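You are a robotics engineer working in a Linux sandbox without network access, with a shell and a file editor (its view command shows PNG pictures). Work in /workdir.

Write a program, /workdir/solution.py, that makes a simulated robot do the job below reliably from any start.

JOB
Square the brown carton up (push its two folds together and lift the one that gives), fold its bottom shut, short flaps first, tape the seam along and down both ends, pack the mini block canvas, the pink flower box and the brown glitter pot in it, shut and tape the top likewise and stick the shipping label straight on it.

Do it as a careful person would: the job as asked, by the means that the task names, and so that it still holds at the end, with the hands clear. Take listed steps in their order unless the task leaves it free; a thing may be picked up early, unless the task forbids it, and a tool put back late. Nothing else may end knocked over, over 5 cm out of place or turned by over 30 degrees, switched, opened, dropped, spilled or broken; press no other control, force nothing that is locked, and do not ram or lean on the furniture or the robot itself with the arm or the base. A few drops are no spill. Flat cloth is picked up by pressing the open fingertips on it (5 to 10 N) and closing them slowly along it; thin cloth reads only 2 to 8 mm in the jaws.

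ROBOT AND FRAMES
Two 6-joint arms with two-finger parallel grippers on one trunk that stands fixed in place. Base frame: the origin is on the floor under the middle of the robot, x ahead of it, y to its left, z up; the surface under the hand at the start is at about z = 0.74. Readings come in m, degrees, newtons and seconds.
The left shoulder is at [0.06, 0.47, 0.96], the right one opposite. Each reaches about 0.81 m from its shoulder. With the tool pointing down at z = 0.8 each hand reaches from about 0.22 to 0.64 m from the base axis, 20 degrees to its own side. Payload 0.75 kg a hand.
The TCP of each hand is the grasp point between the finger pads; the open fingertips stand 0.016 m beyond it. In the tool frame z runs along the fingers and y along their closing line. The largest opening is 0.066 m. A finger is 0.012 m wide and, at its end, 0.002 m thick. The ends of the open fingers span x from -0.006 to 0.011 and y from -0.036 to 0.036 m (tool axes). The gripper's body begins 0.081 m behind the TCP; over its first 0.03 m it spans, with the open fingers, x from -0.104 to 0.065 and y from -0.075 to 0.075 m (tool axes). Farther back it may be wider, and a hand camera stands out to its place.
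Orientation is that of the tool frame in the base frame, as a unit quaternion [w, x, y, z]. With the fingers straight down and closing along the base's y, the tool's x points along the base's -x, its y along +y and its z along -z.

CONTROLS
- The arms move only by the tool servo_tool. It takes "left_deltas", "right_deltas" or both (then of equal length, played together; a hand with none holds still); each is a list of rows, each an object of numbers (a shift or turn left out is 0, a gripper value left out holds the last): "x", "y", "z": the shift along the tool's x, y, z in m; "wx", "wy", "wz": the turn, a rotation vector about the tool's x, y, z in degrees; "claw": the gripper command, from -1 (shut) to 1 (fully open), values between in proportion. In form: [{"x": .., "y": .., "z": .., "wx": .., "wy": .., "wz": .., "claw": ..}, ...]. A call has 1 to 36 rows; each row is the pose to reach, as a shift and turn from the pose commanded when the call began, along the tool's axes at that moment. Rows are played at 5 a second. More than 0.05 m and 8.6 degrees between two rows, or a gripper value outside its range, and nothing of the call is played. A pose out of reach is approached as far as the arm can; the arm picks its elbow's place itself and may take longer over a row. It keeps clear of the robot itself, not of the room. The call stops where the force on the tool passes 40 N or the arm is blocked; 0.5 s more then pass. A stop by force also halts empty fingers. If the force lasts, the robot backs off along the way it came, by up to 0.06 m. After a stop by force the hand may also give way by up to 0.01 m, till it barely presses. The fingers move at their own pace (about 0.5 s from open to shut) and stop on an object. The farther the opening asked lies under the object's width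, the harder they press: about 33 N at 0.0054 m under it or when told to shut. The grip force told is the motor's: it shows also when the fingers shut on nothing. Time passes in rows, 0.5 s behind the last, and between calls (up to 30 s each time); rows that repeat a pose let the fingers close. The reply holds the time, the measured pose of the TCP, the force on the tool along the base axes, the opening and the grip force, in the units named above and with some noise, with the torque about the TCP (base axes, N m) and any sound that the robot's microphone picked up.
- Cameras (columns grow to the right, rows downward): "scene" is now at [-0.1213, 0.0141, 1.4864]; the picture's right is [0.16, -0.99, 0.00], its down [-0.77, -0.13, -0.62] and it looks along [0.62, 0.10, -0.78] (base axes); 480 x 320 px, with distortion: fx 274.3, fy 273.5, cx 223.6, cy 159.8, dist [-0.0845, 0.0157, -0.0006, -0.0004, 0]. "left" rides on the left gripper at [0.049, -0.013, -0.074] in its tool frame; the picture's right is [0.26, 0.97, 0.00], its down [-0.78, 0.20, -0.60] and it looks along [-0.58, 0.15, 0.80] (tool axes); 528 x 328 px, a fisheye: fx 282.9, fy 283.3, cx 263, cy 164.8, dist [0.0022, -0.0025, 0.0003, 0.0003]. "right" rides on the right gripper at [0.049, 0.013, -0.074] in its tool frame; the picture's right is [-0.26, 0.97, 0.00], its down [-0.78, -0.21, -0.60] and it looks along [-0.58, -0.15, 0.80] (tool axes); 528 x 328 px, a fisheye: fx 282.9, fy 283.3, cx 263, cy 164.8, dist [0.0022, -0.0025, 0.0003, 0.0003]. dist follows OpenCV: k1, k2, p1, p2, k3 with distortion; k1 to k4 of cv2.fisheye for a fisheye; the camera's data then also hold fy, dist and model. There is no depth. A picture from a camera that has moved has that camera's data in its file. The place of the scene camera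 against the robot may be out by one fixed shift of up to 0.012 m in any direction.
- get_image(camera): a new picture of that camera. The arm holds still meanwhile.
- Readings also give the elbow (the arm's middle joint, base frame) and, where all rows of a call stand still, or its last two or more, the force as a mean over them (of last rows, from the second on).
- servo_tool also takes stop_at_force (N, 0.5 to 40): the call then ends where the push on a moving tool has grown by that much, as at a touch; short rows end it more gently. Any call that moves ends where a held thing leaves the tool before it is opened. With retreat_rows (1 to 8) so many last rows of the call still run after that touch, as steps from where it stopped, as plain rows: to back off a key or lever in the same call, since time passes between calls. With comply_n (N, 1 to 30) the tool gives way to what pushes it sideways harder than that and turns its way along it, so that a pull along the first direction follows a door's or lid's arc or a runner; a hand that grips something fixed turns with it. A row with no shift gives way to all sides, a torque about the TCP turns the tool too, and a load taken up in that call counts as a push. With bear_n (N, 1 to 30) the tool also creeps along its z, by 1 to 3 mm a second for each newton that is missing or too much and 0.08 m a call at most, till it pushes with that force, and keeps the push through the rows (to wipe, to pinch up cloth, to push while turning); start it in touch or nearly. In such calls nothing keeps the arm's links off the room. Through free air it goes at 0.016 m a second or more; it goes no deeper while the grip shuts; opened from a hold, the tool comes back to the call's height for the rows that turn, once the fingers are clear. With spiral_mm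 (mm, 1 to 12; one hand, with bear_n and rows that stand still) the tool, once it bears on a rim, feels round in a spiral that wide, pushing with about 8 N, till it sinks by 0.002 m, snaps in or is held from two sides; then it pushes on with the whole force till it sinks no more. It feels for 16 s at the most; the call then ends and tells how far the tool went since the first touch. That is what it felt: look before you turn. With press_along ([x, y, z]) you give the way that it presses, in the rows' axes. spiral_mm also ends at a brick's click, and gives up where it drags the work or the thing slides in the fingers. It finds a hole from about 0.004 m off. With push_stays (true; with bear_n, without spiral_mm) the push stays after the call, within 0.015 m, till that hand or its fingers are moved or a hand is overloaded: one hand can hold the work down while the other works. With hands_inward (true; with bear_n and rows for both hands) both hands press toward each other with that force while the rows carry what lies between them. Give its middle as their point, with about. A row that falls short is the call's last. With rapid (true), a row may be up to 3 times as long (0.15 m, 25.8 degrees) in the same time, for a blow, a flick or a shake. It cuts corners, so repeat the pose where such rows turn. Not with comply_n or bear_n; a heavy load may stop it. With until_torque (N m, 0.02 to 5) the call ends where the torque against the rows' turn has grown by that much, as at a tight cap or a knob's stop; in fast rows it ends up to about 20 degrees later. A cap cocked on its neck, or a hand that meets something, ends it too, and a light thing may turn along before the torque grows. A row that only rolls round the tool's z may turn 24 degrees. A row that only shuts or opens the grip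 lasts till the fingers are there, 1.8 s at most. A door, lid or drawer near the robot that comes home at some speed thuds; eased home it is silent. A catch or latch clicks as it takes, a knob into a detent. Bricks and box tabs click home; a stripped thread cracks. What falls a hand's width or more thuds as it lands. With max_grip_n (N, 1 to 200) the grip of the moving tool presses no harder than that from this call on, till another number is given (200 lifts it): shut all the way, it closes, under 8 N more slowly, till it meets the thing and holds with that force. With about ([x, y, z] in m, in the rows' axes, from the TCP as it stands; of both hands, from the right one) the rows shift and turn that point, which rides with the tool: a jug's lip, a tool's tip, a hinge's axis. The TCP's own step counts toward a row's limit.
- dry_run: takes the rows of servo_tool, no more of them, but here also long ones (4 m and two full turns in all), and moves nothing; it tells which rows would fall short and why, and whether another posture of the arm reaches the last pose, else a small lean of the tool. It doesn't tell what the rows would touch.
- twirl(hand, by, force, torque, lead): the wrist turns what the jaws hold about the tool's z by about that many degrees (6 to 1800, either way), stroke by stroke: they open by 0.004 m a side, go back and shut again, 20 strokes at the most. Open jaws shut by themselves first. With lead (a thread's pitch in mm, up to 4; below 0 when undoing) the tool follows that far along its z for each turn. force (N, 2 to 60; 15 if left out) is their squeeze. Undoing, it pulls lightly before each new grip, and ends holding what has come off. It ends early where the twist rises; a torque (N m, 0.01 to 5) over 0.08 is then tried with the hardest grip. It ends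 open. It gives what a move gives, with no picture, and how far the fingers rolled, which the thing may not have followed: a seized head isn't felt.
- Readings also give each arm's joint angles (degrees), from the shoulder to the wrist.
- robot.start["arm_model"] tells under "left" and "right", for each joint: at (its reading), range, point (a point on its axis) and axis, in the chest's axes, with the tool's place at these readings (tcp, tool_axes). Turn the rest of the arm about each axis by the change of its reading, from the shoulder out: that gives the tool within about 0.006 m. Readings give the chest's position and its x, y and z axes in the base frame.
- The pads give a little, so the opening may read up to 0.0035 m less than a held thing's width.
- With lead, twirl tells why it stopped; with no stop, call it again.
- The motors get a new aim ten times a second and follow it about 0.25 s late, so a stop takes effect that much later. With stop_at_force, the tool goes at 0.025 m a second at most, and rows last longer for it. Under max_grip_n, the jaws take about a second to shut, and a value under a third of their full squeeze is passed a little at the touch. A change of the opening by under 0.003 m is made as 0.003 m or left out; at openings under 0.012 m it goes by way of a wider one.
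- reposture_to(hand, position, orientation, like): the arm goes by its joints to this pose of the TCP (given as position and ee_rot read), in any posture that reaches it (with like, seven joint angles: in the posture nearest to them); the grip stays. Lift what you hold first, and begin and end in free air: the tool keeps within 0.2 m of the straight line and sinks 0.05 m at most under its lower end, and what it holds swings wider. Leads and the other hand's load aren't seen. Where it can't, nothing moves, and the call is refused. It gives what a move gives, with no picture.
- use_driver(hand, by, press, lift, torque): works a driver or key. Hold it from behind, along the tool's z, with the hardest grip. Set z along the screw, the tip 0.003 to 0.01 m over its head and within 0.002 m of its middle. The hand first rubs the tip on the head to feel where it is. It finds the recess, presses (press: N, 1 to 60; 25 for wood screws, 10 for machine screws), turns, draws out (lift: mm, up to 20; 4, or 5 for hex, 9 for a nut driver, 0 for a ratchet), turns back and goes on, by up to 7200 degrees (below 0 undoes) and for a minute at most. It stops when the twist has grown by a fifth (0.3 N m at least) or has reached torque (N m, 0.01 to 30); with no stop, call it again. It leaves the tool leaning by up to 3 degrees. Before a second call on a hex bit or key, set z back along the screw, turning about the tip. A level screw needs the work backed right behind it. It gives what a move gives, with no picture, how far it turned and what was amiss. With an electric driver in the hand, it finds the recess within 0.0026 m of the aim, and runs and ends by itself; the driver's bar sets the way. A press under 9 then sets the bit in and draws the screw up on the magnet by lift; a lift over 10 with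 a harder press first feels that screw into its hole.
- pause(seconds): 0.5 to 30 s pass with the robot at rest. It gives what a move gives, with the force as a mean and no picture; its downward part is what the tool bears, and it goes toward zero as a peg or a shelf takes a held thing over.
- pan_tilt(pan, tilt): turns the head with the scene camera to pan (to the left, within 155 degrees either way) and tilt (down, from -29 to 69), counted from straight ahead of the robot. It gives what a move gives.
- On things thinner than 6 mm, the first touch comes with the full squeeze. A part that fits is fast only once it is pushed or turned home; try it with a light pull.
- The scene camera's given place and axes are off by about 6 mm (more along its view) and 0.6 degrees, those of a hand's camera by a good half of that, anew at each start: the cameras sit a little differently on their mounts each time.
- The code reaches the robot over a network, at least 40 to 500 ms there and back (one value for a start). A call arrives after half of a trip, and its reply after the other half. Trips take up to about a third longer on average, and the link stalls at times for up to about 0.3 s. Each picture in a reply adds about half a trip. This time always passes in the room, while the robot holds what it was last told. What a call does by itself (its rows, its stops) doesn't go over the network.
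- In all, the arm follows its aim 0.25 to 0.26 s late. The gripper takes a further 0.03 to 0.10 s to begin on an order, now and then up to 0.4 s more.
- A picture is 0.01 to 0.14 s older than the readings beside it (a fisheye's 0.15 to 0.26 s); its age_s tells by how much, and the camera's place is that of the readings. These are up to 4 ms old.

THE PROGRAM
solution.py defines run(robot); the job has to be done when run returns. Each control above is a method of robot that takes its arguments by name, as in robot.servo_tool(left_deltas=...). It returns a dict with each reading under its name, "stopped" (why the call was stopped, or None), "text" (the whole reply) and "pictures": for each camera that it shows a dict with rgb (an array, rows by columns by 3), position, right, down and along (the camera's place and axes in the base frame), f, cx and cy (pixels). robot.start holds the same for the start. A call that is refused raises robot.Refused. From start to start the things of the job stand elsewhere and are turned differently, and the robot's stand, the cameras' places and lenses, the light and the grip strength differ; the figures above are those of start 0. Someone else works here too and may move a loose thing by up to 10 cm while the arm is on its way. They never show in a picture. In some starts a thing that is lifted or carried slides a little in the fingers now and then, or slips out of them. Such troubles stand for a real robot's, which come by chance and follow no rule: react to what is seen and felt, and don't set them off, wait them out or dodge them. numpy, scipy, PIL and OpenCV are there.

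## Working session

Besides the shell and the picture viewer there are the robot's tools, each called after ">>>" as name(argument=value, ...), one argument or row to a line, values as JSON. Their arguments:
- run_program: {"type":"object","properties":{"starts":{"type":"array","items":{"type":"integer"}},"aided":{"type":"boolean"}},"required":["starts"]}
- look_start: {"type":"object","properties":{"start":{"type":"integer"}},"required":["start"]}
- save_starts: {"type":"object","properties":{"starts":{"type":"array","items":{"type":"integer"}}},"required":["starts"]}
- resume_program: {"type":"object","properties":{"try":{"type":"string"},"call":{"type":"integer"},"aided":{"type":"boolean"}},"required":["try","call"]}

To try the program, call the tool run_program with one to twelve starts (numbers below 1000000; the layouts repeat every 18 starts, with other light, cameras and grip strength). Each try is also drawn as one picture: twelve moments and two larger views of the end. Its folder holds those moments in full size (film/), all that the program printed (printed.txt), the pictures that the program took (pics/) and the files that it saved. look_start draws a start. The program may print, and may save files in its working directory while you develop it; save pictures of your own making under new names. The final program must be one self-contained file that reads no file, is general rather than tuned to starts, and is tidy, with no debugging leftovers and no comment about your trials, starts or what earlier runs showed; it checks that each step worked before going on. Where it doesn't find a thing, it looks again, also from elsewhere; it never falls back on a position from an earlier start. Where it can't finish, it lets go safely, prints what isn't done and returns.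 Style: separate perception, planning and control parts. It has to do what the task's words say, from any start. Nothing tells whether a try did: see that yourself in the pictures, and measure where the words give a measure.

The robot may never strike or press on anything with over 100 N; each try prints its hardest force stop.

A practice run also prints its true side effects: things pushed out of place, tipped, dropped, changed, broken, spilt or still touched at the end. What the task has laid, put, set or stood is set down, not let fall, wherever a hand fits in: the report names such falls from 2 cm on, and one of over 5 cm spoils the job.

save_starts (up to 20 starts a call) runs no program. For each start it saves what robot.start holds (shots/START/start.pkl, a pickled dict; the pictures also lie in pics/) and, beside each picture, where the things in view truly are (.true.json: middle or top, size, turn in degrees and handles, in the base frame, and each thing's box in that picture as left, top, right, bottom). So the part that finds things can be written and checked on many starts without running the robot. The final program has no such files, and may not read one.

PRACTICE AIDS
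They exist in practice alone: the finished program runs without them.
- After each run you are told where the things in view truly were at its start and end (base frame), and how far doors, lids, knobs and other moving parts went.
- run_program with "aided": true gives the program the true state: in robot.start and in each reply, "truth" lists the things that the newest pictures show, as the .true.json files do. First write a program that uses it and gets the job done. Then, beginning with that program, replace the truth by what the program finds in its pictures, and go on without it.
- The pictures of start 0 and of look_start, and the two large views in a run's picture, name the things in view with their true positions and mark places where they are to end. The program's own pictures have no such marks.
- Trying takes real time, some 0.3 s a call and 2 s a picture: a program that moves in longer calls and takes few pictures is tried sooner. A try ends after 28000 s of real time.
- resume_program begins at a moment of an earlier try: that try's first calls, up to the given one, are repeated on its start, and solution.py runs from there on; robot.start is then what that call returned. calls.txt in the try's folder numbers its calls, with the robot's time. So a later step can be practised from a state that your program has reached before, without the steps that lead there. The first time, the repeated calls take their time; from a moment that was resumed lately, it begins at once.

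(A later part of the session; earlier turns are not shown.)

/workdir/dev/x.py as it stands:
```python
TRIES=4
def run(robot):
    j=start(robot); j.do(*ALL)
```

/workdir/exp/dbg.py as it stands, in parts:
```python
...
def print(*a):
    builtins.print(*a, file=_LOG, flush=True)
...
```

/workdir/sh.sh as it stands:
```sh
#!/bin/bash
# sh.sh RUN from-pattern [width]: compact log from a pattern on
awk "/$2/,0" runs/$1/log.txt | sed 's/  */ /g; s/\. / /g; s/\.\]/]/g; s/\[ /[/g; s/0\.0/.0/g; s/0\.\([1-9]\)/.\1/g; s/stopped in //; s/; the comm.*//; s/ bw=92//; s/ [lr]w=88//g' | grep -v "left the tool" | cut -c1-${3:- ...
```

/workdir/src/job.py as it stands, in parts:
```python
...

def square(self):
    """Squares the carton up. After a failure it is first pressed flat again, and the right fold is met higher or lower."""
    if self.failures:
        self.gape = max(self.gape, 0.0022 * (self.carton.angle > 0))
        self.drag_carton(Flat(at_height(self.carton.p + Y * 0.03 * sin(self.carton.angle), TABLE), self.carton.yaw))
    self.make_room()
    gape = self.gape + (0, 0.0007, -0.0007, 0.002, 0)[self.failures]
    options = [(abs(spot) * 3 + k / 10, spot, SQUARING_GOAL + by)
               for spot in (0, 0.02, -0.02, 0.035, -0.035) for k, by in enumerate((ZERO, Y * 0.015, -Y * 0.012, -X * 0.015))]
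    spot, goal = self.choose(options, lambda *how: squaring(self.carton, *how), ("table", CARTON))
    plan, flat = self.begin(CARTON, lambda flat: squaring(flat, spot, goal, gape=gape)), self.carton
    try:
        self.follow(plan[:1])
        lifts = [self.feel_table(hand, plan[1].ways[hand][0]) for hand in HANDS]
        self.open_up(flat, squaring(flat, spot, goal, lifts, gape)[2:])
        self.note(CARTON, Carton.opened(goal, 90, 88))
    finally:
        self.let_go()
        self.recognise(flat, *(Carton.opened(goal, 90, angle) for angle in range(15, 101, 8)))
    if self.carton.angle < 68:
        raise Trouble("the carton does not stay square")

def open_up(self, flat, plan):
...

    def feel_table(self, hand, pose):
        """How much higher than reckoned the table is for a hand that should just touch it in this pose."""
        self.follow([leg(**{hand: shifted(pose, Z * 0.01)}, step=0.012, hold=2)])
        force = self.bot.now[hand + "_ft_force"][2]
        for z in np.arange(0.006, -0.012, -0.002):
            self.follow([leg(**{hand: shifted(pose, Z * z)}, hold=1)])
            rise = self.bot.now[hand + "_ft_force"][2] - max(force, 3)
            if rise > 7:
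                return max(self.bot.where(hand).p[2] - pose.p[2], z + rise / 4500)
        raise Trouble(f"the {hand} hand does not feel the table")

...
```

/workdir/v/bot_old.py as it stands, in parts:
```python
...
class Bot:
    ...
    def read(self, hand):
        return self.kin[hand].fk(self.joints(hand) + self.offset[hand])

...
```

>>> run_program(
  starts=[45,24,113,177,144,109],
  aided=true,
)

```text
start 45: the program ran to its end; ended at 99 s after 49 calls; force stops 0; side effects: none; picture: runs/122_start45/film.png
truly, at the start (base frame, m): brown carton middle [0.435, -0.09, 0.742], turned -90.0 degrees; mini block canvas middle [0.35, 0.1, 0.757], turned -87.0 degrees; brown carton inside top [0.385, -0.09, 0.823], turned -90.0 degrees; pink flower box middle [0.408, 0.21, 0.757], turned -159.0 degrees; brown glitter pot middle [0.517, 0.065, 0.76], turned 143.0 degrees; shipping label middle [0.545, 0.175, 0.815], turned -90.0 degrees; brown carton left bottom flap middle [0.343, -0.06, 0.748], turned to 0.0 degrees (shut 90.0, open 0.0); brown carton front bottom flap middle [0.339, -0.09, 0.742], turned to 0.0 degrees (shut 90.0, open 0.0); brown carton left wall middle [0.435, -0.06, 0.748], turned to 2.0 degrees (shut 90.0, open 0.0); brown carton back bottom flap middle [0.339, -0.25, 0.751], turned to 0.0 degrees (shut 90.0, open 0.0); brown carton back wall middle [0.435, -0.25, 0.751], turned to 178.0 degrees (shut 90.0, open 0.0); brown carton left top flap middle [0.527, -0.06, 0.748], turned to 0.0 degrees (shut 90.0, open 0.0); brown carton front top flap middle [0.531, -0.09, 0.742], turned to 0.0 degrees (shut 90.0, open 0.0); brown carton back top flap middle [0.531, -0.25, 0.751], turned to 0.0 degrees (shut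 90.0, open 0.0); label feeder middle [0.571, 0.175, 0.777], turned -90.0 degrees
truly, at the end (base frame, m): brown carton middle [0.435, -0.09, 0.742], turned -90.0 degrees; mini block canvas middle [0.35, 0.1, 0.757], turned -87.0 degrees; brown carton inside top [0.385, -0.09, 0.823], turned -90.0 degrees; pink flower box middle [0.408, 0.21, 0.757], turned -159.0 degrees; brown glitter pot middle [0.517, 0.065, 0.76], turned 143.0 degrees; shipping label middle [0.545, 0.175, 0.815], turned -90.0 degrees; red tape gun middle [0.464, -0.511, 0.769], turned 10.0 degrees; brown carton right bottom flap middle [0.343, -0.28, 0.745], turned to -0.0 degrees (shut 90.0, open 0.0); brown carton back bottom flap middle [0.339, -0.25, 0.751], turned to 0.0 degrees (shut 90.0, open 0.0); brown carton right wall middle [0.435, -0.28, 0.745], turned to 2.0 degrees (shut 90.0, open 0.0); label feeder middle [0.571, 0.175, 0.777], turned -90.0 degrees; brown carton back wall middle [0.435, -0.25, 0.751], turned to 178.0 degrees (shut 90.0, open 0.0); brown carton right top flap middle [0.527, -0.28, 0.745], turned to -0.0 degrees (shut 90.0, open 0.0); brown carton back top flap middle [0.531, -0.25, 0.751], turned to 0.0 degrees (shut 90.0, open 0.0); brown carton left bottom flap middle [0.343, -0.06, 0.748], turned to 0.0 degrees (shut 90.0, open 0.0)
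truly, parts that move: brown carton left bottom flap turns from 90 (shut) to 0 (open) degrees: 0 at the start, 0 to 0 on the way, 0 at the end; brown carton front bottom flap turns from 90 (shut) to 0 (open) degrees: 0 at the start, 0 to 0 on the way, 0 at the end; brown carton left wall turns from 90 (shut) to 0 (open) degrees: 2 at the start, 2 to 2 on the way, 2 at the end; brown carton back bottom flap turns from 90 (shut) to 0 (open) degrees: 0 at the start, 0 to 0 on the way, 0 at the end; brown carton back wall turns from 90 (shut) to 0 (open) degrees: 178 at the start, 178 to 178 on the way, 178 at the end; brown carton left top flap turns from 90 (shut) to 0 (open) degrees: 0 at the start, 0 to 0 on the way, 0 at the end; brown carton front top flap turns from 90 (shut) to 0 (open) degrees: 0 at the start, 0 to 0 on the way, 0 at the end; brown carton back top flap turns from 90 (shut) to 0 (open) degrees: 0 at the start, 0 to 0 on the way, 0 at the end
CRASH square

start 24: the program ran to its end; ended at 100 s after 49 calls; force stops 0; side effects: none; picture: runs/122_start24/film.png
truly, at the start (base frame, m): brown carton middle [0.375, -0.003, 0.742], turned -90.0 degrees; mini block canvas middle [0.35, 0.185, 0.757], turned 127.0 degrees; brown carton inside top [0.326, -0.004, 0.823], turned -90.0 degrees; pink flower box middle [0.322, 0.303, 0.757], turned -160.0 degrees; brown glitter pot middle [0.572, 0.075, 0.76], turned 75.0 degrees; shipping label middle [0.581, 0.219, 0.815], turned -87.0 degrees; brown carton left bottom flap middle [0.283, 0.026, 0.748], turned to 0.0 degrees (shut 90.0, open 0.0); brown carton front bottom flap middle [0.279, -0.004, 0.742], turned to 0.0 degrees (shut 90.0, open 0.0); brown carton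 left wall middle [0.375, 0.027, 0.748], turned to 2.0 degrees (shut 90.0, open 0.0); brown carton back bottom flap middle [0.28, -0.164, 0.751], turned to 0.0 degrees (shut 90.0, open 0.0); brown carton back wall middle [0.377, -0.163, 0.751], turned to 178.0 degrees (shut 90.0, open 0.0); brown carton left top flap middle [0.467, 0.027, 0.748], turned to 0.0 degrees (shut 90.0, open 0.0); brown carton front top flap middle [0.472, -0.003, 0.742], turned to 0.0 degrees (shut 90.0, open 0.0); brown carton back top flap middle [0.473, -0.163, 0.751], turned to 0.0 degrees (shut 90.0, open 0.0); label feeder middle [0.607, 0.221, 0.777], turned -87.0 degrees
truly, at the end (base frame, m): mini block canvas middle [0.35, 0.185, 0.757], turned 127.0 degrees; brown carton inside top [0.326, -0.004, 0.823], turned -90.0 degrees; pink flower box middle [0.322, 0.303, 0.757], turned -160.0 degrees; brown glitter pot middle [0.572, 0.075, 0.76], turned 75.0 degrees; shipping label middle [0.581, 0.219, 0.815], turned -87.0 degrees; red tape gun middle [0.472, -0.401, 0.769], turned 4.0 degrees; brown carton left bottom flap middle [0.283, 0.026, 0.748], turned to 0.0 degrees (shut 90.0, open 0.0); brown carton left wall middle [0.375, 0.027, 0.748], turned to 2.0 degrees (shut 90.0, open 0.0); label feeder middle [0.607, 0.221, 0.777], turned -87.0 degrees; brown carton front bottom flap middle [0.279, -0.004, 0.742], turned to 0.0 degrees (shut 90.0, open 0.0); brown carton left top flap middle [0.467, 0.027, 0.748], turned to 0.0 degrees (shut 90.0, open 0.0); brown carton right bottom flap middle [0.285, -0.194, 0.745], turned to -0.0 degrees (shut 90.0, open 0.0); brown carton right wall middle [0.377, -0.194, 0.745], turned to 2.0 degrees (shut 90.0, open 0.0); brown carton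 front top flap middle [0.472, -0.003, 0.742], turned to 0.0 degrees (shut 90.0, open 0.0); brown carton back bottom flap middle [0.28, -0.164, 0.751], turned to 0.0 degrees (shut 90.0, open 0.0); brown carton back wall middle [0.377, -0.163, 0.751], turned to 178.0 degrees (shut 90.0, open 0.0)
truly, parts that move: brown carton left bottom flap turns from 90 (shut) to 0 (open) degrees: 0 at the start, 0 to 0 on the way, 0 at the end; brown carton front bottom flap turns from 90 (shut) to 0 (open) degrees: 0 at the start, 0 to 0 on the way, 0 at the end; brown carton left wall turns from 90 (shut) to 0 (open) degrees: 2 at the start, 2 to 2 on the way, 2 at the end; brown carton back bottom flap turns from 90 (shut) to 0 (open) degrees: 0 at the start, 0 to 0 on the way, 0 at the end; brown carton back wall turns from 90 (shut) to 0 (open) degrees: 178 at the start, 178 to 178 on the way, 178 at the end; brown carton left top flap turns from 90 (shut) to 0 (open) degrees: 0 at the start, 0 to 0 on the way, 0 at the end; brown carton front top flap turns from 90 (shut) to 0 (open) degrees: 0 at the start, 0 to 0 on the way, 0 at the end; brown carton back top flap turns from 90 (shut) to 0 (open) degrees: 0 at the start, 0 to 0 on the way, 0 at the end
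CRASH square

start 113: the program ran to its end; ended at 136 s after 54 calls; force stops 0; side effects: none; picture: runs/122_start113/film.png
truly, at the start (base frame, m): mini block canvas middle [0.339, 0.051, 0.757], turned -9.0 degrees; brown carton inside top [0.344, -0.128, 0.823], turned -96.0 degrees; pink flower box middle [0.368, 0.184, 0.757], turned 142.0 degrees; brown glitter pot middle [0.496, 0.029, 0.76], turned 166.0 degrees; shipping label middle [0.578, 0.177, 0.815], turned -83.0 degrees; brown carton back wall middle [0.377, -0.292, 0.751], turned to 178.0 degrees (shut 90.0, open 0.0); brown carton left wall middle [0.397, -0.103, 0.748], turned to 2.0 degrees (shut 90.0, open 0.0); brown carton front bottom flap middle [0.298, -0.123, 0.742], turned to 0.0 degrees (shut 90.0, open 0.0); brown carton left bottom flap middle [0.305, -0.094, 0.748], turned to 0.0 degrees (shut 90.0, open 0.0); brown carton back bottom flap middle [0.281, -0.282, 0.751], turned to 0.0 degrees (shut 90.0, open 0.0); brown carton front top flap middle [0.489, -0.143, 0.742], turned to 0.0 degrees (shut 90.0, open 0.0); brown carton left top flap middle [0.489, -0.112, 0.748], turned to 0.0 degrees (shut 90.0, open 0.0); brown carton back top flap middle [0.473, -0.302, 0.751], turned to 0.0 degrees (shut 90.0, open 0.0); carton leaflet middle [0.691, -0.123, 0.873], turned -90.0 degrees; red tape gun middle [0.448, -0.487, 0.769], turned 15.0 degrees
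truly, at the end (base frame, m): brown carton middle [0.394, -0.133, 0.742], turned -96.0 degrees; mini block canvas middle [0.339, 0.051, 0.757], turned -9.0 degrees; brown carton inside top [0.344, -0.128, 0.823], turned -96.0 degrees; pink flower box middle [0.368, 0.184, 0.757], turned 142.0 degrees; brown glitter pot middle [0.496, 0.029, 0.76], turned 166.0 degrees; shipping label middle [0.578, 0.177, 0.815], turned -83.0 degrees; red tape gun middle [0.448, -0.487, 0.769], turned 15.0 degrees; brown carton right wall middle [0.374, -0.322, 0.745], turned to 2.0 degrees (shut 90.0, open 0.0); brown carton right bottom flap middle [0.282, -0.313, 0.745], turned to -0.0 degrees (shut 90.0, open 0.0); brown carton back wall middle [0.377, -0.292, 0.751], turned to 178.0 degrees (shut 90.0, open 0.0); brown carton back bottom flap middle [0.281, -0.282, 0.751], turned to 0.0 degrees (shut 90.0, open 0.0); brown carton right top flap middle [0.466, -0.331, 0.745], turned to -0.0 degrees (shut 90.0, open 0.0); brown carton back top flap middle [0.473, -0.302, 0.751], turned to 0.0 degrees (shut 90.0, open 0.0); label feeder middle [0.604, 0.18, 0.777], turned -83.0 degrees
truly, parts that move: brown carton back wall turns from 90 (shut) to 0 (open) degrees: 178 at the start, 178 to 178 on the way, 178 at the end; brown carton left wall turns from 90 (shut) to 0 (open) degrees: 2 at the start, 2 to 2 on the way, 2 at the end; brown carton front bottom flap turns from 90 (shut) to 0 (open) degrees: 0 at the start, 0 to 0 on the way, 0 at the end; brown carton left bottom flap turns from 90 (shut) to 0 (open) degrees: 0 at the start, 0 to 0 on the way, 0 at the end; brown carton back bottom flap turns from 90 (shut) to 0 (open) degrees: 0 at the start, 0 to 0 on the way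, 0 at the end; brown carton front top flap turns from 90 (shut) to 0 (open) degrees: 0 at the start, 0 to 0 on the way, 0 at the end; brown carton left top flap turns from 90 (shut) to 0 (open) degrees: 0 at the start, 0 to 0 on the way, 0 at the end; brown carton back top flap turns from 90 (shut) to 0 (open) degrees: 0 at the start, 0 to 0 on the way, 0 at the end
CRASH square

start 177: the program ran to its end; ended at 108 s after 49 calls; force stops 0; side effects: none; picture: runs/122_start177/film.png
truly, at the start (base frame, m): brown carton middle [0.425, -0.116, 0.742], turned -74.0 degrees; mini block canvas middle [0.351, 0.064, 0.757], turned -97.0 degrees; brown carton inside top [0.377, -0.129, 0.823], turned -74.0 degrees; pink flower box middle [0.327, 0.185, 0.757], turned -151.0 degrees; brown glitter pot middle [0.449, 0.071, 0.76], turned 72.0 degrees; shipping label middle [0.533, 0.184, 0.815], turned -79.0 degrees; brown carton left bottom flap middle [0.328, -0.112, 0.748], turned to 0.0 degrees (shut 90.0, open 0.0); brown carton front bottom flap middle [0.332, -0.142, 0.742], turned to 0.0 degrees (shut 90.0, open 0.0); brown carton left wall middle [0.417, -0.087, 0.748], turned to 2.0 degrees (shut 90.0, open 0.0); brown carton back bottom flap middle [0.375, -0.296, 0.751], turned to 0.0 degrees (shut 90.0, open 0.0); brown carton left top flap middle [0.506, -0.062, 0.748], turned to 0.0 degrees (shut 90.0, open 0.0); brown carton front top flap middle [0.518, -0.09, 0.742], turned to 0.0 degrees (shut 90.0, open 0.0); brown carton back wall middle [0.468, -0.27, 0.751], turned to 178.0 degrees (shut 90.0, open 0.0); label feeder middle [0.558, 0.189, 0.777], turned -79.0 degrees; brown carton back top flap middle [0.561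, -0.243, 0.751], turned to 0.0 degrees (shut 90.0, open 0.0)
truly, at the end (base frame, m): brown carton middle [0.425, -0.116, 0.742], turned -74.0 degrees; mini block canvas middle [0.351, 0.064, 0.757], turned -97.0 degrees; brown carton inside top [0.377, -0.129, 0.823], turned -74.0 degrees; pink flower box middle [0.327, 0.185, 0.757], turned -151.0 degrees; brown glitter pot middle [0.449, 0.071, 0.76], turned 72.0 degrees; shipping label middle [0.533, 0.184, 0.815], turned -79.0 degrees; red tape gun middle [0.455, -0.516, 0.769], turned 10.0 degrees; brown carton right bottom flap middle [0.387, -0.324, 0.745], turned to -0.0 degrees (shut 90.0, open 0.0); brown carton back bottom flap middle [0.375, -0.296, 0.751], turned to 0.0 degrees (shut 90.0, open 0.0); label feeder middle [0.558, 0.189, 0.777], turned -79.0 degrees; brown carton back wall middle [0.468, -0.27, 0.751], turned to 178.0 degrees (shut 90.0, open 0.0); brown carton back top flap middle [0.561, -0.243, 0.751], turned to 0.0 degrees (shut 90.0, open 0.0)
truly, parts that move: brown carton left bottom flap turns from 90 (shut) to 0 (open) degrees: 0 at the start, 0 to 0 on the way, 0 at the end; brown carton front bottom flap turns from 90 (shut) to 0 (open) degrees: 0 at the start, 0 to 0 on the way, 0 at the end; brown carton left wall turns from 90 (shut) to 0 (open) degrees: 2 at the start, 2 to 2 on the way, 2 at the end; brown carton back bottom flap turns from 90 (shut) to 0 (open) degrees: 0 at the start, 0 to 0 on the way, 0 at the end; brown carton left top flap turns from 90 (shut) to 0 (open) degrees: 0 at the start, 0 to 0 on the way, 0 at the end; brown carton front top flap turns from 90 (shut) to 0 (open) degrees: 0 at the start, 0 to 0 on the way, 0 at the end; brown carton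 back wall turns from 90 (shut) to 0 (open) degrees: 178 at the start, 178 to 178 on the way, 178 at the end; brown carton back top flap turns from 90 (shut) to 0 (open) degrees: 0 at the start, 0 to 0 on the way, 0 at the end
CRASH square

start 144: the program ran to its end; ended at 100 s after 50 calls; force stops 0; side effects: none; picture: runs/122_start144/film.png
truly, at the start (base frame, m): brown carton middle [0.422, -0.118, 0.742], turned -86.0 degrees; mini block canvas middle [0.333, 0.07, 0.757], turned -72.0 degrees; brown carton inside top [0.373, -0.122, 0.823], turned -86.0 degrees; pink flower box middle [0.364, 0.203, 0.757], turned -141.0 degrees; brown glitter pot middle [0.497, 0.037, 0.76], turned -91.0 degrees; shipping label middle [0.49, 0.184, 0.815], turned -94.0 degrees; brown carton left bottom flap middle [0.328, -0.095, 0.748], turned to 0.0 degrees (shut 90.0, open 0.0); brown carton front bottom flap middle [0.326, -0.125, 0.742], turned to 0.0 degrees (shut 90.0, open 0.0); brown carton left wall middle [0.42, -0.088, 0.748], turned to 2.0 degrees (shut 90.0, open 0.0); brown carton back bottom flap middle [0.339, -0.285, 0.751], turned to 0.0 degrees (shut 90.0, open 0.0); brown carton back wall middle [0.435, -0.277, 0.751], turned to 178.0 degrees (shut 90.0, open 0.0); brown carton left top flap middle [0.512, -0.081, 0.748], turned to 0.0 degrees (shut 90.0, open 0.0); brown carton front top flap middle [0.519, -0.111, 0.742], turned to 0.0 degrees (shut 90.0, open 0.0); label feeder middle [0.516, 0.183, 0.777], turned -94.0 degrees; brown carton back top flap middle [0.531, -0.27, 0.751], turned to 0.0 degrees (shut 90.0, open 0.0); carton leaflet middle [0.728, -0.131, 0.873], turned -94.0 degrees
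truly, at the end (base frame, m): brown carton middle [0.422, -0.118, 0.742], turned -86.0 degrees; mini block canvas middle [0.333, 0.07, 0.757], turned -72.0 degrees; brown carton inside top [0.373, -0.122, 0.823], turned -86.0 degrees; pink flower box middle [0.364, 0.203, 0.757], turned -141.0 degrees; brown glitter pot middle [0.497, 0.037, 0.76], turned -91.0 degrees; shipping label middle [0.49, 0.184, 0.815], turned -94.0 degrees; label feeder middle [0.516, 0.183, 0.777], turned -94.0 degrees; brown carton right bottom flap middle [0.345, -0.315, 0.745], turned to -0.0 degrees (shut 90.0, open 0.0); brown carton back bottom flap middle [0.339, -0.285, 0.751], turned to 0.0 degrees (shut 90.0, open 0.0); red tape gun middle [0.531, -0.47, 0.769], turned -4.0 degrees; brown carton right wall middle [0.437, -0.308, 0.745], turned to 2.0 degrees (shut 90.0, open 0.0); brown carton back wall middle [0.435, -0.277, 0.751], turned to 178.0 degrees (shut 90.0, open 0.0); brown carton back top flap middle [0.531, -0.27, 0.751], turned to 0.0 degrees (shut 90.0, open 0.0)
truly, parts that move: brown carton left bottom flap turns from 90 (shut) to 0 (open) degrees: 0 at the start, 0 to 0 on the way, 0 at the end; brown carton front bottom flap turns from 90 (shut) to 0 (open) degrees: 0 at the start, 0 to 0 on the way, 0 at the end; brown carton left wall turns from 90 (shut) to 0 (open) degrees: 2 at the start, 2 to 2 on the way, 2 at the end; brown carton back bottom flap turns from 90 (shut) to 0 (open) degrees: 0 at the start, 0 to 0 on the way, 0 at the end; brown carton back wall turns from 90 (shut) to 0 (open) degrees: 178 at the start, 178 to 178 on the way, 178 at the end; brown carton left top flap turns from 90 (shut) to 0 (open) degrees: 0 at the start, 0 to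 0 on the way, 0 at the end; brown carton front top flap turns from 90 (shut) to 0 (open) degrees: 0 at the start, 0 to 0 on the way, 0 at the end; brown carton back top flap turns from 90 (shut) to 0 (open) degrees: 0 at the start, 0 to 0 on the way, 0 at the end
CRASH square

start 109: the program ran to its end; ended at 108 s after 51 calls; force stops 0; side effects: none; picture: runs/122_start109/film.png
truly, at the start (base frame, m): brown carton middle [0.413, -0.122, 0.742], turned -94.0 degrees; mini block canvas middle [0.299, 0.066, 0.757], turned -100.0 degrees; brown carton inside top [0.363, -0.119, 0.823], turned -94.0 degrees; pink flower box middle [0.326, 0.215, 0.757], turned 162.0 degrees; brown glitter pot middle [0.41, 0.093, 0.76], turned -63.0 degrees; shipping label middle [0.556, 0.092, 0.815], turned -69.0 degrees; brown carton left bottom flap middle [0.323, -0.086, 0.748], turned to 0.0 degrees (shut 90.0, open 0.0); brown carton front bottom flap middle [0.317, -0.116, 0.742], turned to 0.0 degrees (shut 90.0, open 0.0); brown carton left wall middle [0.415, -0.092, 0.748], turned to 2.0 degrees (shut 90.0, open 0.0); brown carton back bottom flap middle [0.306, -0.275, 0.751], turned to 0.0 degrees (shut 90.0, open 0.0); brown carton back wall middle [0.402, -0.282, 0.751], turned to 178.0 degrees (shut 90.0, open 0.0); brown carton left top flap middle [0.507, -0.099, 0.748], turned to 0.0 degrees (shut 90.0, open 0.0); brown carton front top flap middle [0.509, -0.129, 0.742], turned to 0.0 degrees (shut 90.0, open 0.0); label feeder middle [0.58, 0.102, 0.777], turned -69.0 degrees; brown carton back top flap middle [0.498, -0.289, 0.751], turned to 0.0 degrees (shut 90.0, open 0.0); carton leaflet middle [0.666, -0.206, 0.873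], turned -90.0 degrees
truly, at the end (base frame, m): brown carton middle [0.413, -0.122, 0.742], turned -94.0 degrees; mini block canvas middle [0.299, 0.066, 0.757], turned -100.0 degrees; brown carton inside top [0.363, -0.119, 0.823], turned -94.0 degrees; pink flower box middle [0.326, 0.215, 0.757], turned 162.0 degrees; brown glitter pot middle [0.41, 0.093, 0.76], turned -63.0 degrees; shipping label middle [0.556, 0.092, 0.815], turned -69.0 degrees; red tape gun middle [0.406, -0.531, 0.769], turned 13.0 degrees; brown carton right bottom flap middle [0.307, -0.305, 0.745], turned to -0.0 degrees (shut 90.0, open 0.0); brown carton right wall middle [0.4, -0.312, 0.745], turned to 2.0 degrees (shut 90.0, open 0.0); brown carton back bottom flap middle [0.306, -0.275, 0.751], turned to 0.0 degrees (shut 90.0, open 0.0); brown carton back wall middle [0.402, -0.282, 0.751], turned to 178.0 degrees (shut 90.0, open 0.0); brown carton right top flap middle [0.492, -0.318, 0.745], turned to -0.0 degrees (shut 90.0, open 0.0); brown carton back top flap middle [0.498, -0.289, 0.751], turned to 0.0 degrees (shut 90.0, open 0.0); label feeder middle [0.58, 0.102, 0.777], turned -69.0 degrees
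truly, parts that move: brown carton left bottom flap turns from 90 (shut) to 0 (open) degrees: 0 at the start, 0 to 0 on the way, 0 at the end; brown carton front bottom flap turns from 90 (shut) to 0 (open) degrees: 0 at the start, 0 to 0 on the way, 0 at the end; brown carton left wall turns from 90 (shut) to 0 (open) degrees: 2 at the start, 2 to 2 on the way, 2 at the end; brown carton back bottom flap turns from 90 (shut) to 0 (open) degrees: 0 at the start, 0 to 0 on the way, 0 at the end; brown carton back wall turns from 90 (shut) to 0 (open) degrees: 178 at the start, 178 to 178 on the way, 178 at the end; brown carton left top flap turns from 90 (shut) to 0 (open) degrees: 0 at the start, 0 to 0 on the way, 0 at the end; brown carton front top flap turns from 90 (shut) to 0 (open) degrees: 0 at the start, 0 to 0 on the way, 0 at the end; brown carton back top flap turns from 90 (shut) to 0 (open) degrees: 0 at the start, 0 to 0 on the way, 0 at the end
CRASH square
```

```bash
cd /workdir && cat ed.py mk.sh; python3 - <<'EOF'
import textwrap
s=open('/workdir/src/job.py').read()
a=s.index('\ndef square(self)')+1; b=s.index('    def feel_table')
s=s[:a]+textwrap.indent(s[a:b],'    ')+s[b:]
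open('/workdir/src/job.py','w').write(s)
EOF
cat > chk.py <<'EOF'
import ast,re,importlib.util,builtins,os
src=open('/workdir/solution.py').read(); os.chdir('/tmp'); G={}; exec(compile(src,'solution.py','exec'),G)
t=ast.parse(src)
for f in t.body:
    if isinstance(f,ast.FunctionDef) and f.args.args and f.args.args[0].arg=='self': print('METHOD OUTSIDE CLASS',f.name)
bound={n.id for n in ast.walk(t) if isinstance(n,ast.Name) and not isinstance(n.ctx,ast.Load)}|{n.arg for n in ast.walk(t) if isinstance(n,ast.arg)}|{n.name for n in ast.walk(t) if isinstance(n,(ast.FunctionDef,ast.ExceptHandler))}|set(G)|set(dir(builtins))|{'sys'}
for n in ast.walk(t):
    if isinstance(n,ast.Name) and n.id not in bound: print('UNBOUND',n.id,n.lineno)
stored={n.attr for n in ast.walk(t) if isinstance(n,ast.Attribute) and isinstance(n.ctx,ast.Store)}
for c in t.body:
    if isinstance(c,ast.ClassDef):
        for n in ast.walk(c):
            if isinstance(n,ast.Attribute) and isinstance(n.value,ast.Name) and n.value.id=='self' and n.attr not in stored and not hasattr(G[c.name],n.attr): print('NO ATTR',c.name,n.attr,n.lineno)
EOF
echo 'python3 /workdir/chk.py' >> mk.sh; sed -i 's/^def func(\(.*\)):$/def func(\1):\n    import textwrap\n    if indent and not new.startswith(indent): new=textwrap.indent(new,indent)/' ed.py; ./mk.sh dev/dbg.py dev/x.py; for s in 113 177 144 109; do ./sh.sh 122_start$s "" 100 | grep -a "see n=[45][0-9]" | sed 's/ see n=[0-9]*//; s/\[[^]]*\] -*[0-9]* s/s/' | tr '\n' ';'; echo; done; sed -i "s/11\[345\]\*/122*/" t_cal2.py; python3 t_cal2.py | cut -c1-150
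```

```text
def sub(path, a, b, n=1):
    s=open(path).read(); assert s.count(a)>=1,(path,a); open(path,'w').write(s.replace(a,b) if n==0 else s.replace(a,b,n))

import re
def func(path,name,new,indent=''):
    s=open(path).read(); m=re.search(rf'^{indent}def {name}\(.*?(?=^\n+(?:{indent}\S|\S)|\Z)',s,re.S|re.M); assert m,name
    open(path,'w').write(s[:m.start()]+new+s[m.end():])
W='src/ways.py'; J='src/job.py'; B='src/bot.py'; D='dev/dbg.py'; S='src/sight.py'
#!/bin/bash
# mk.sh [dev files] : src/*.py (+ dev files) -> solution.py
cd /workdir; : > solution.py; first=1
for f in src/base.py src/things.py src/sight.py src/route.py src/ways.py src/bot.py src/job.py "$@"; do
  [ -f $f ] || continue; [ $first = 1 ] || printf '\n\n' >> solution.py; first=0; cat $f >> solution.py; done; python3 -m py_compile solution.py
 carton s.79 err[-10 -1 0] 1; eaflet s.51; pe gun s.68 err[3 2 0] 1; label s.90 err[-4 3 0] 0; canvas s.83 err[-2 1 0] 2; er box s.50 err[-1 2 0] 1; er pot s.66 err[-4 2 0] 0;
 carton s.90 err[5 4 0] -0; eaflet s.61; pe gun s.68 err[0 3 0] 0; label s.80 err[-6 4 0] -0; canvas s.74 err[-4 2 0] 3; er box s.57 err[-5 2 0] 1; er pot s.81 err[-6 3 0] 0;
 carton s.92 err[1 6 0] 0; eaflet s.71; pe gun s.71 err[-4 5 0] -0; label s.82 err[-4 5 0] 1; canvas s.75 err[-3 5 0] -0; er box s.70 err[-2 5 0] 0; er pot s.78 err[-3 5 0] 0;
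 carton s.92 err[11 6 0] -0; eaflet s.58; pe gun s.68 err[1 2 0] -0; label s.83 err[3 1 0] -1; canvas s.71 err[2 -0 0] 3; er box s.60 err[2 1 0] -1; er pot s.76 err[2 1 0] 0;
122 109 l[ 0.2 0.2 0.1 -0. -1.9 1.6][ 0 2 2 -1 -2 -1][ 0.1 -0.3 0.2] r[-0.2 0.1 -0.3 1.1 -0.6 4.8][ 1 -2 -1 -1 1 -6][-0.2 -0.5 0.3]
122 113 l[-1.2 -0.2 0.6 3.5 -0.7 -0.9][ 0 3 2 0 0 -1][-0.1 -0.6 -0.3] r[-0.1 -0.2 -0.4 1.5 0.1 2.4][-1 -3 -3 -3 -1 -4][-0.5 -0.5 0.2]
122 144 l[ 1.6 0.2 0.5 -5.8 -0.2 -0.2][ 0 -2 -1 -3 2 -3][-0.3 0.  0. ] r[ 0.8 0.3 -0.9 -1.5 2.2 4.6][ 1 3 -3 0 2 -4][-0.1 0.  0.1]
122 177 l[-0.7 -0.1 0.5 0.9 1.7 -3.2][1 0 1 1 2 0][-0.3 -0.3 -0.1] r[ 1.  0.3 0.1 -2.1 -0.8 -0.2][ 0 0 2 -2 -4 -2][ 0. -0.1 0.4]
122 24 l[-0.9 -0. -0.2 1.  1.7 -0.4][ 1 1 -1 2 -2 -2][-0.1 -0.  0.1] r[ 1.2 0.3 -0.5 -1.4 -1.5 0.4][-2 -1 -1 -4 1 3][-0.3 -0.3 0.3]
122 45 l[-0.7 -0.2 0.2 2.3 -0.5 1.2][ 1 2 1 0 2 -5][-0.2 0.1 0.1] r[ 0.7 0.  0.1 -1.1 -1.3 -2.5][-1 -3 0 -4 -1 0][ 0.2 -0.1 -0. ]
```

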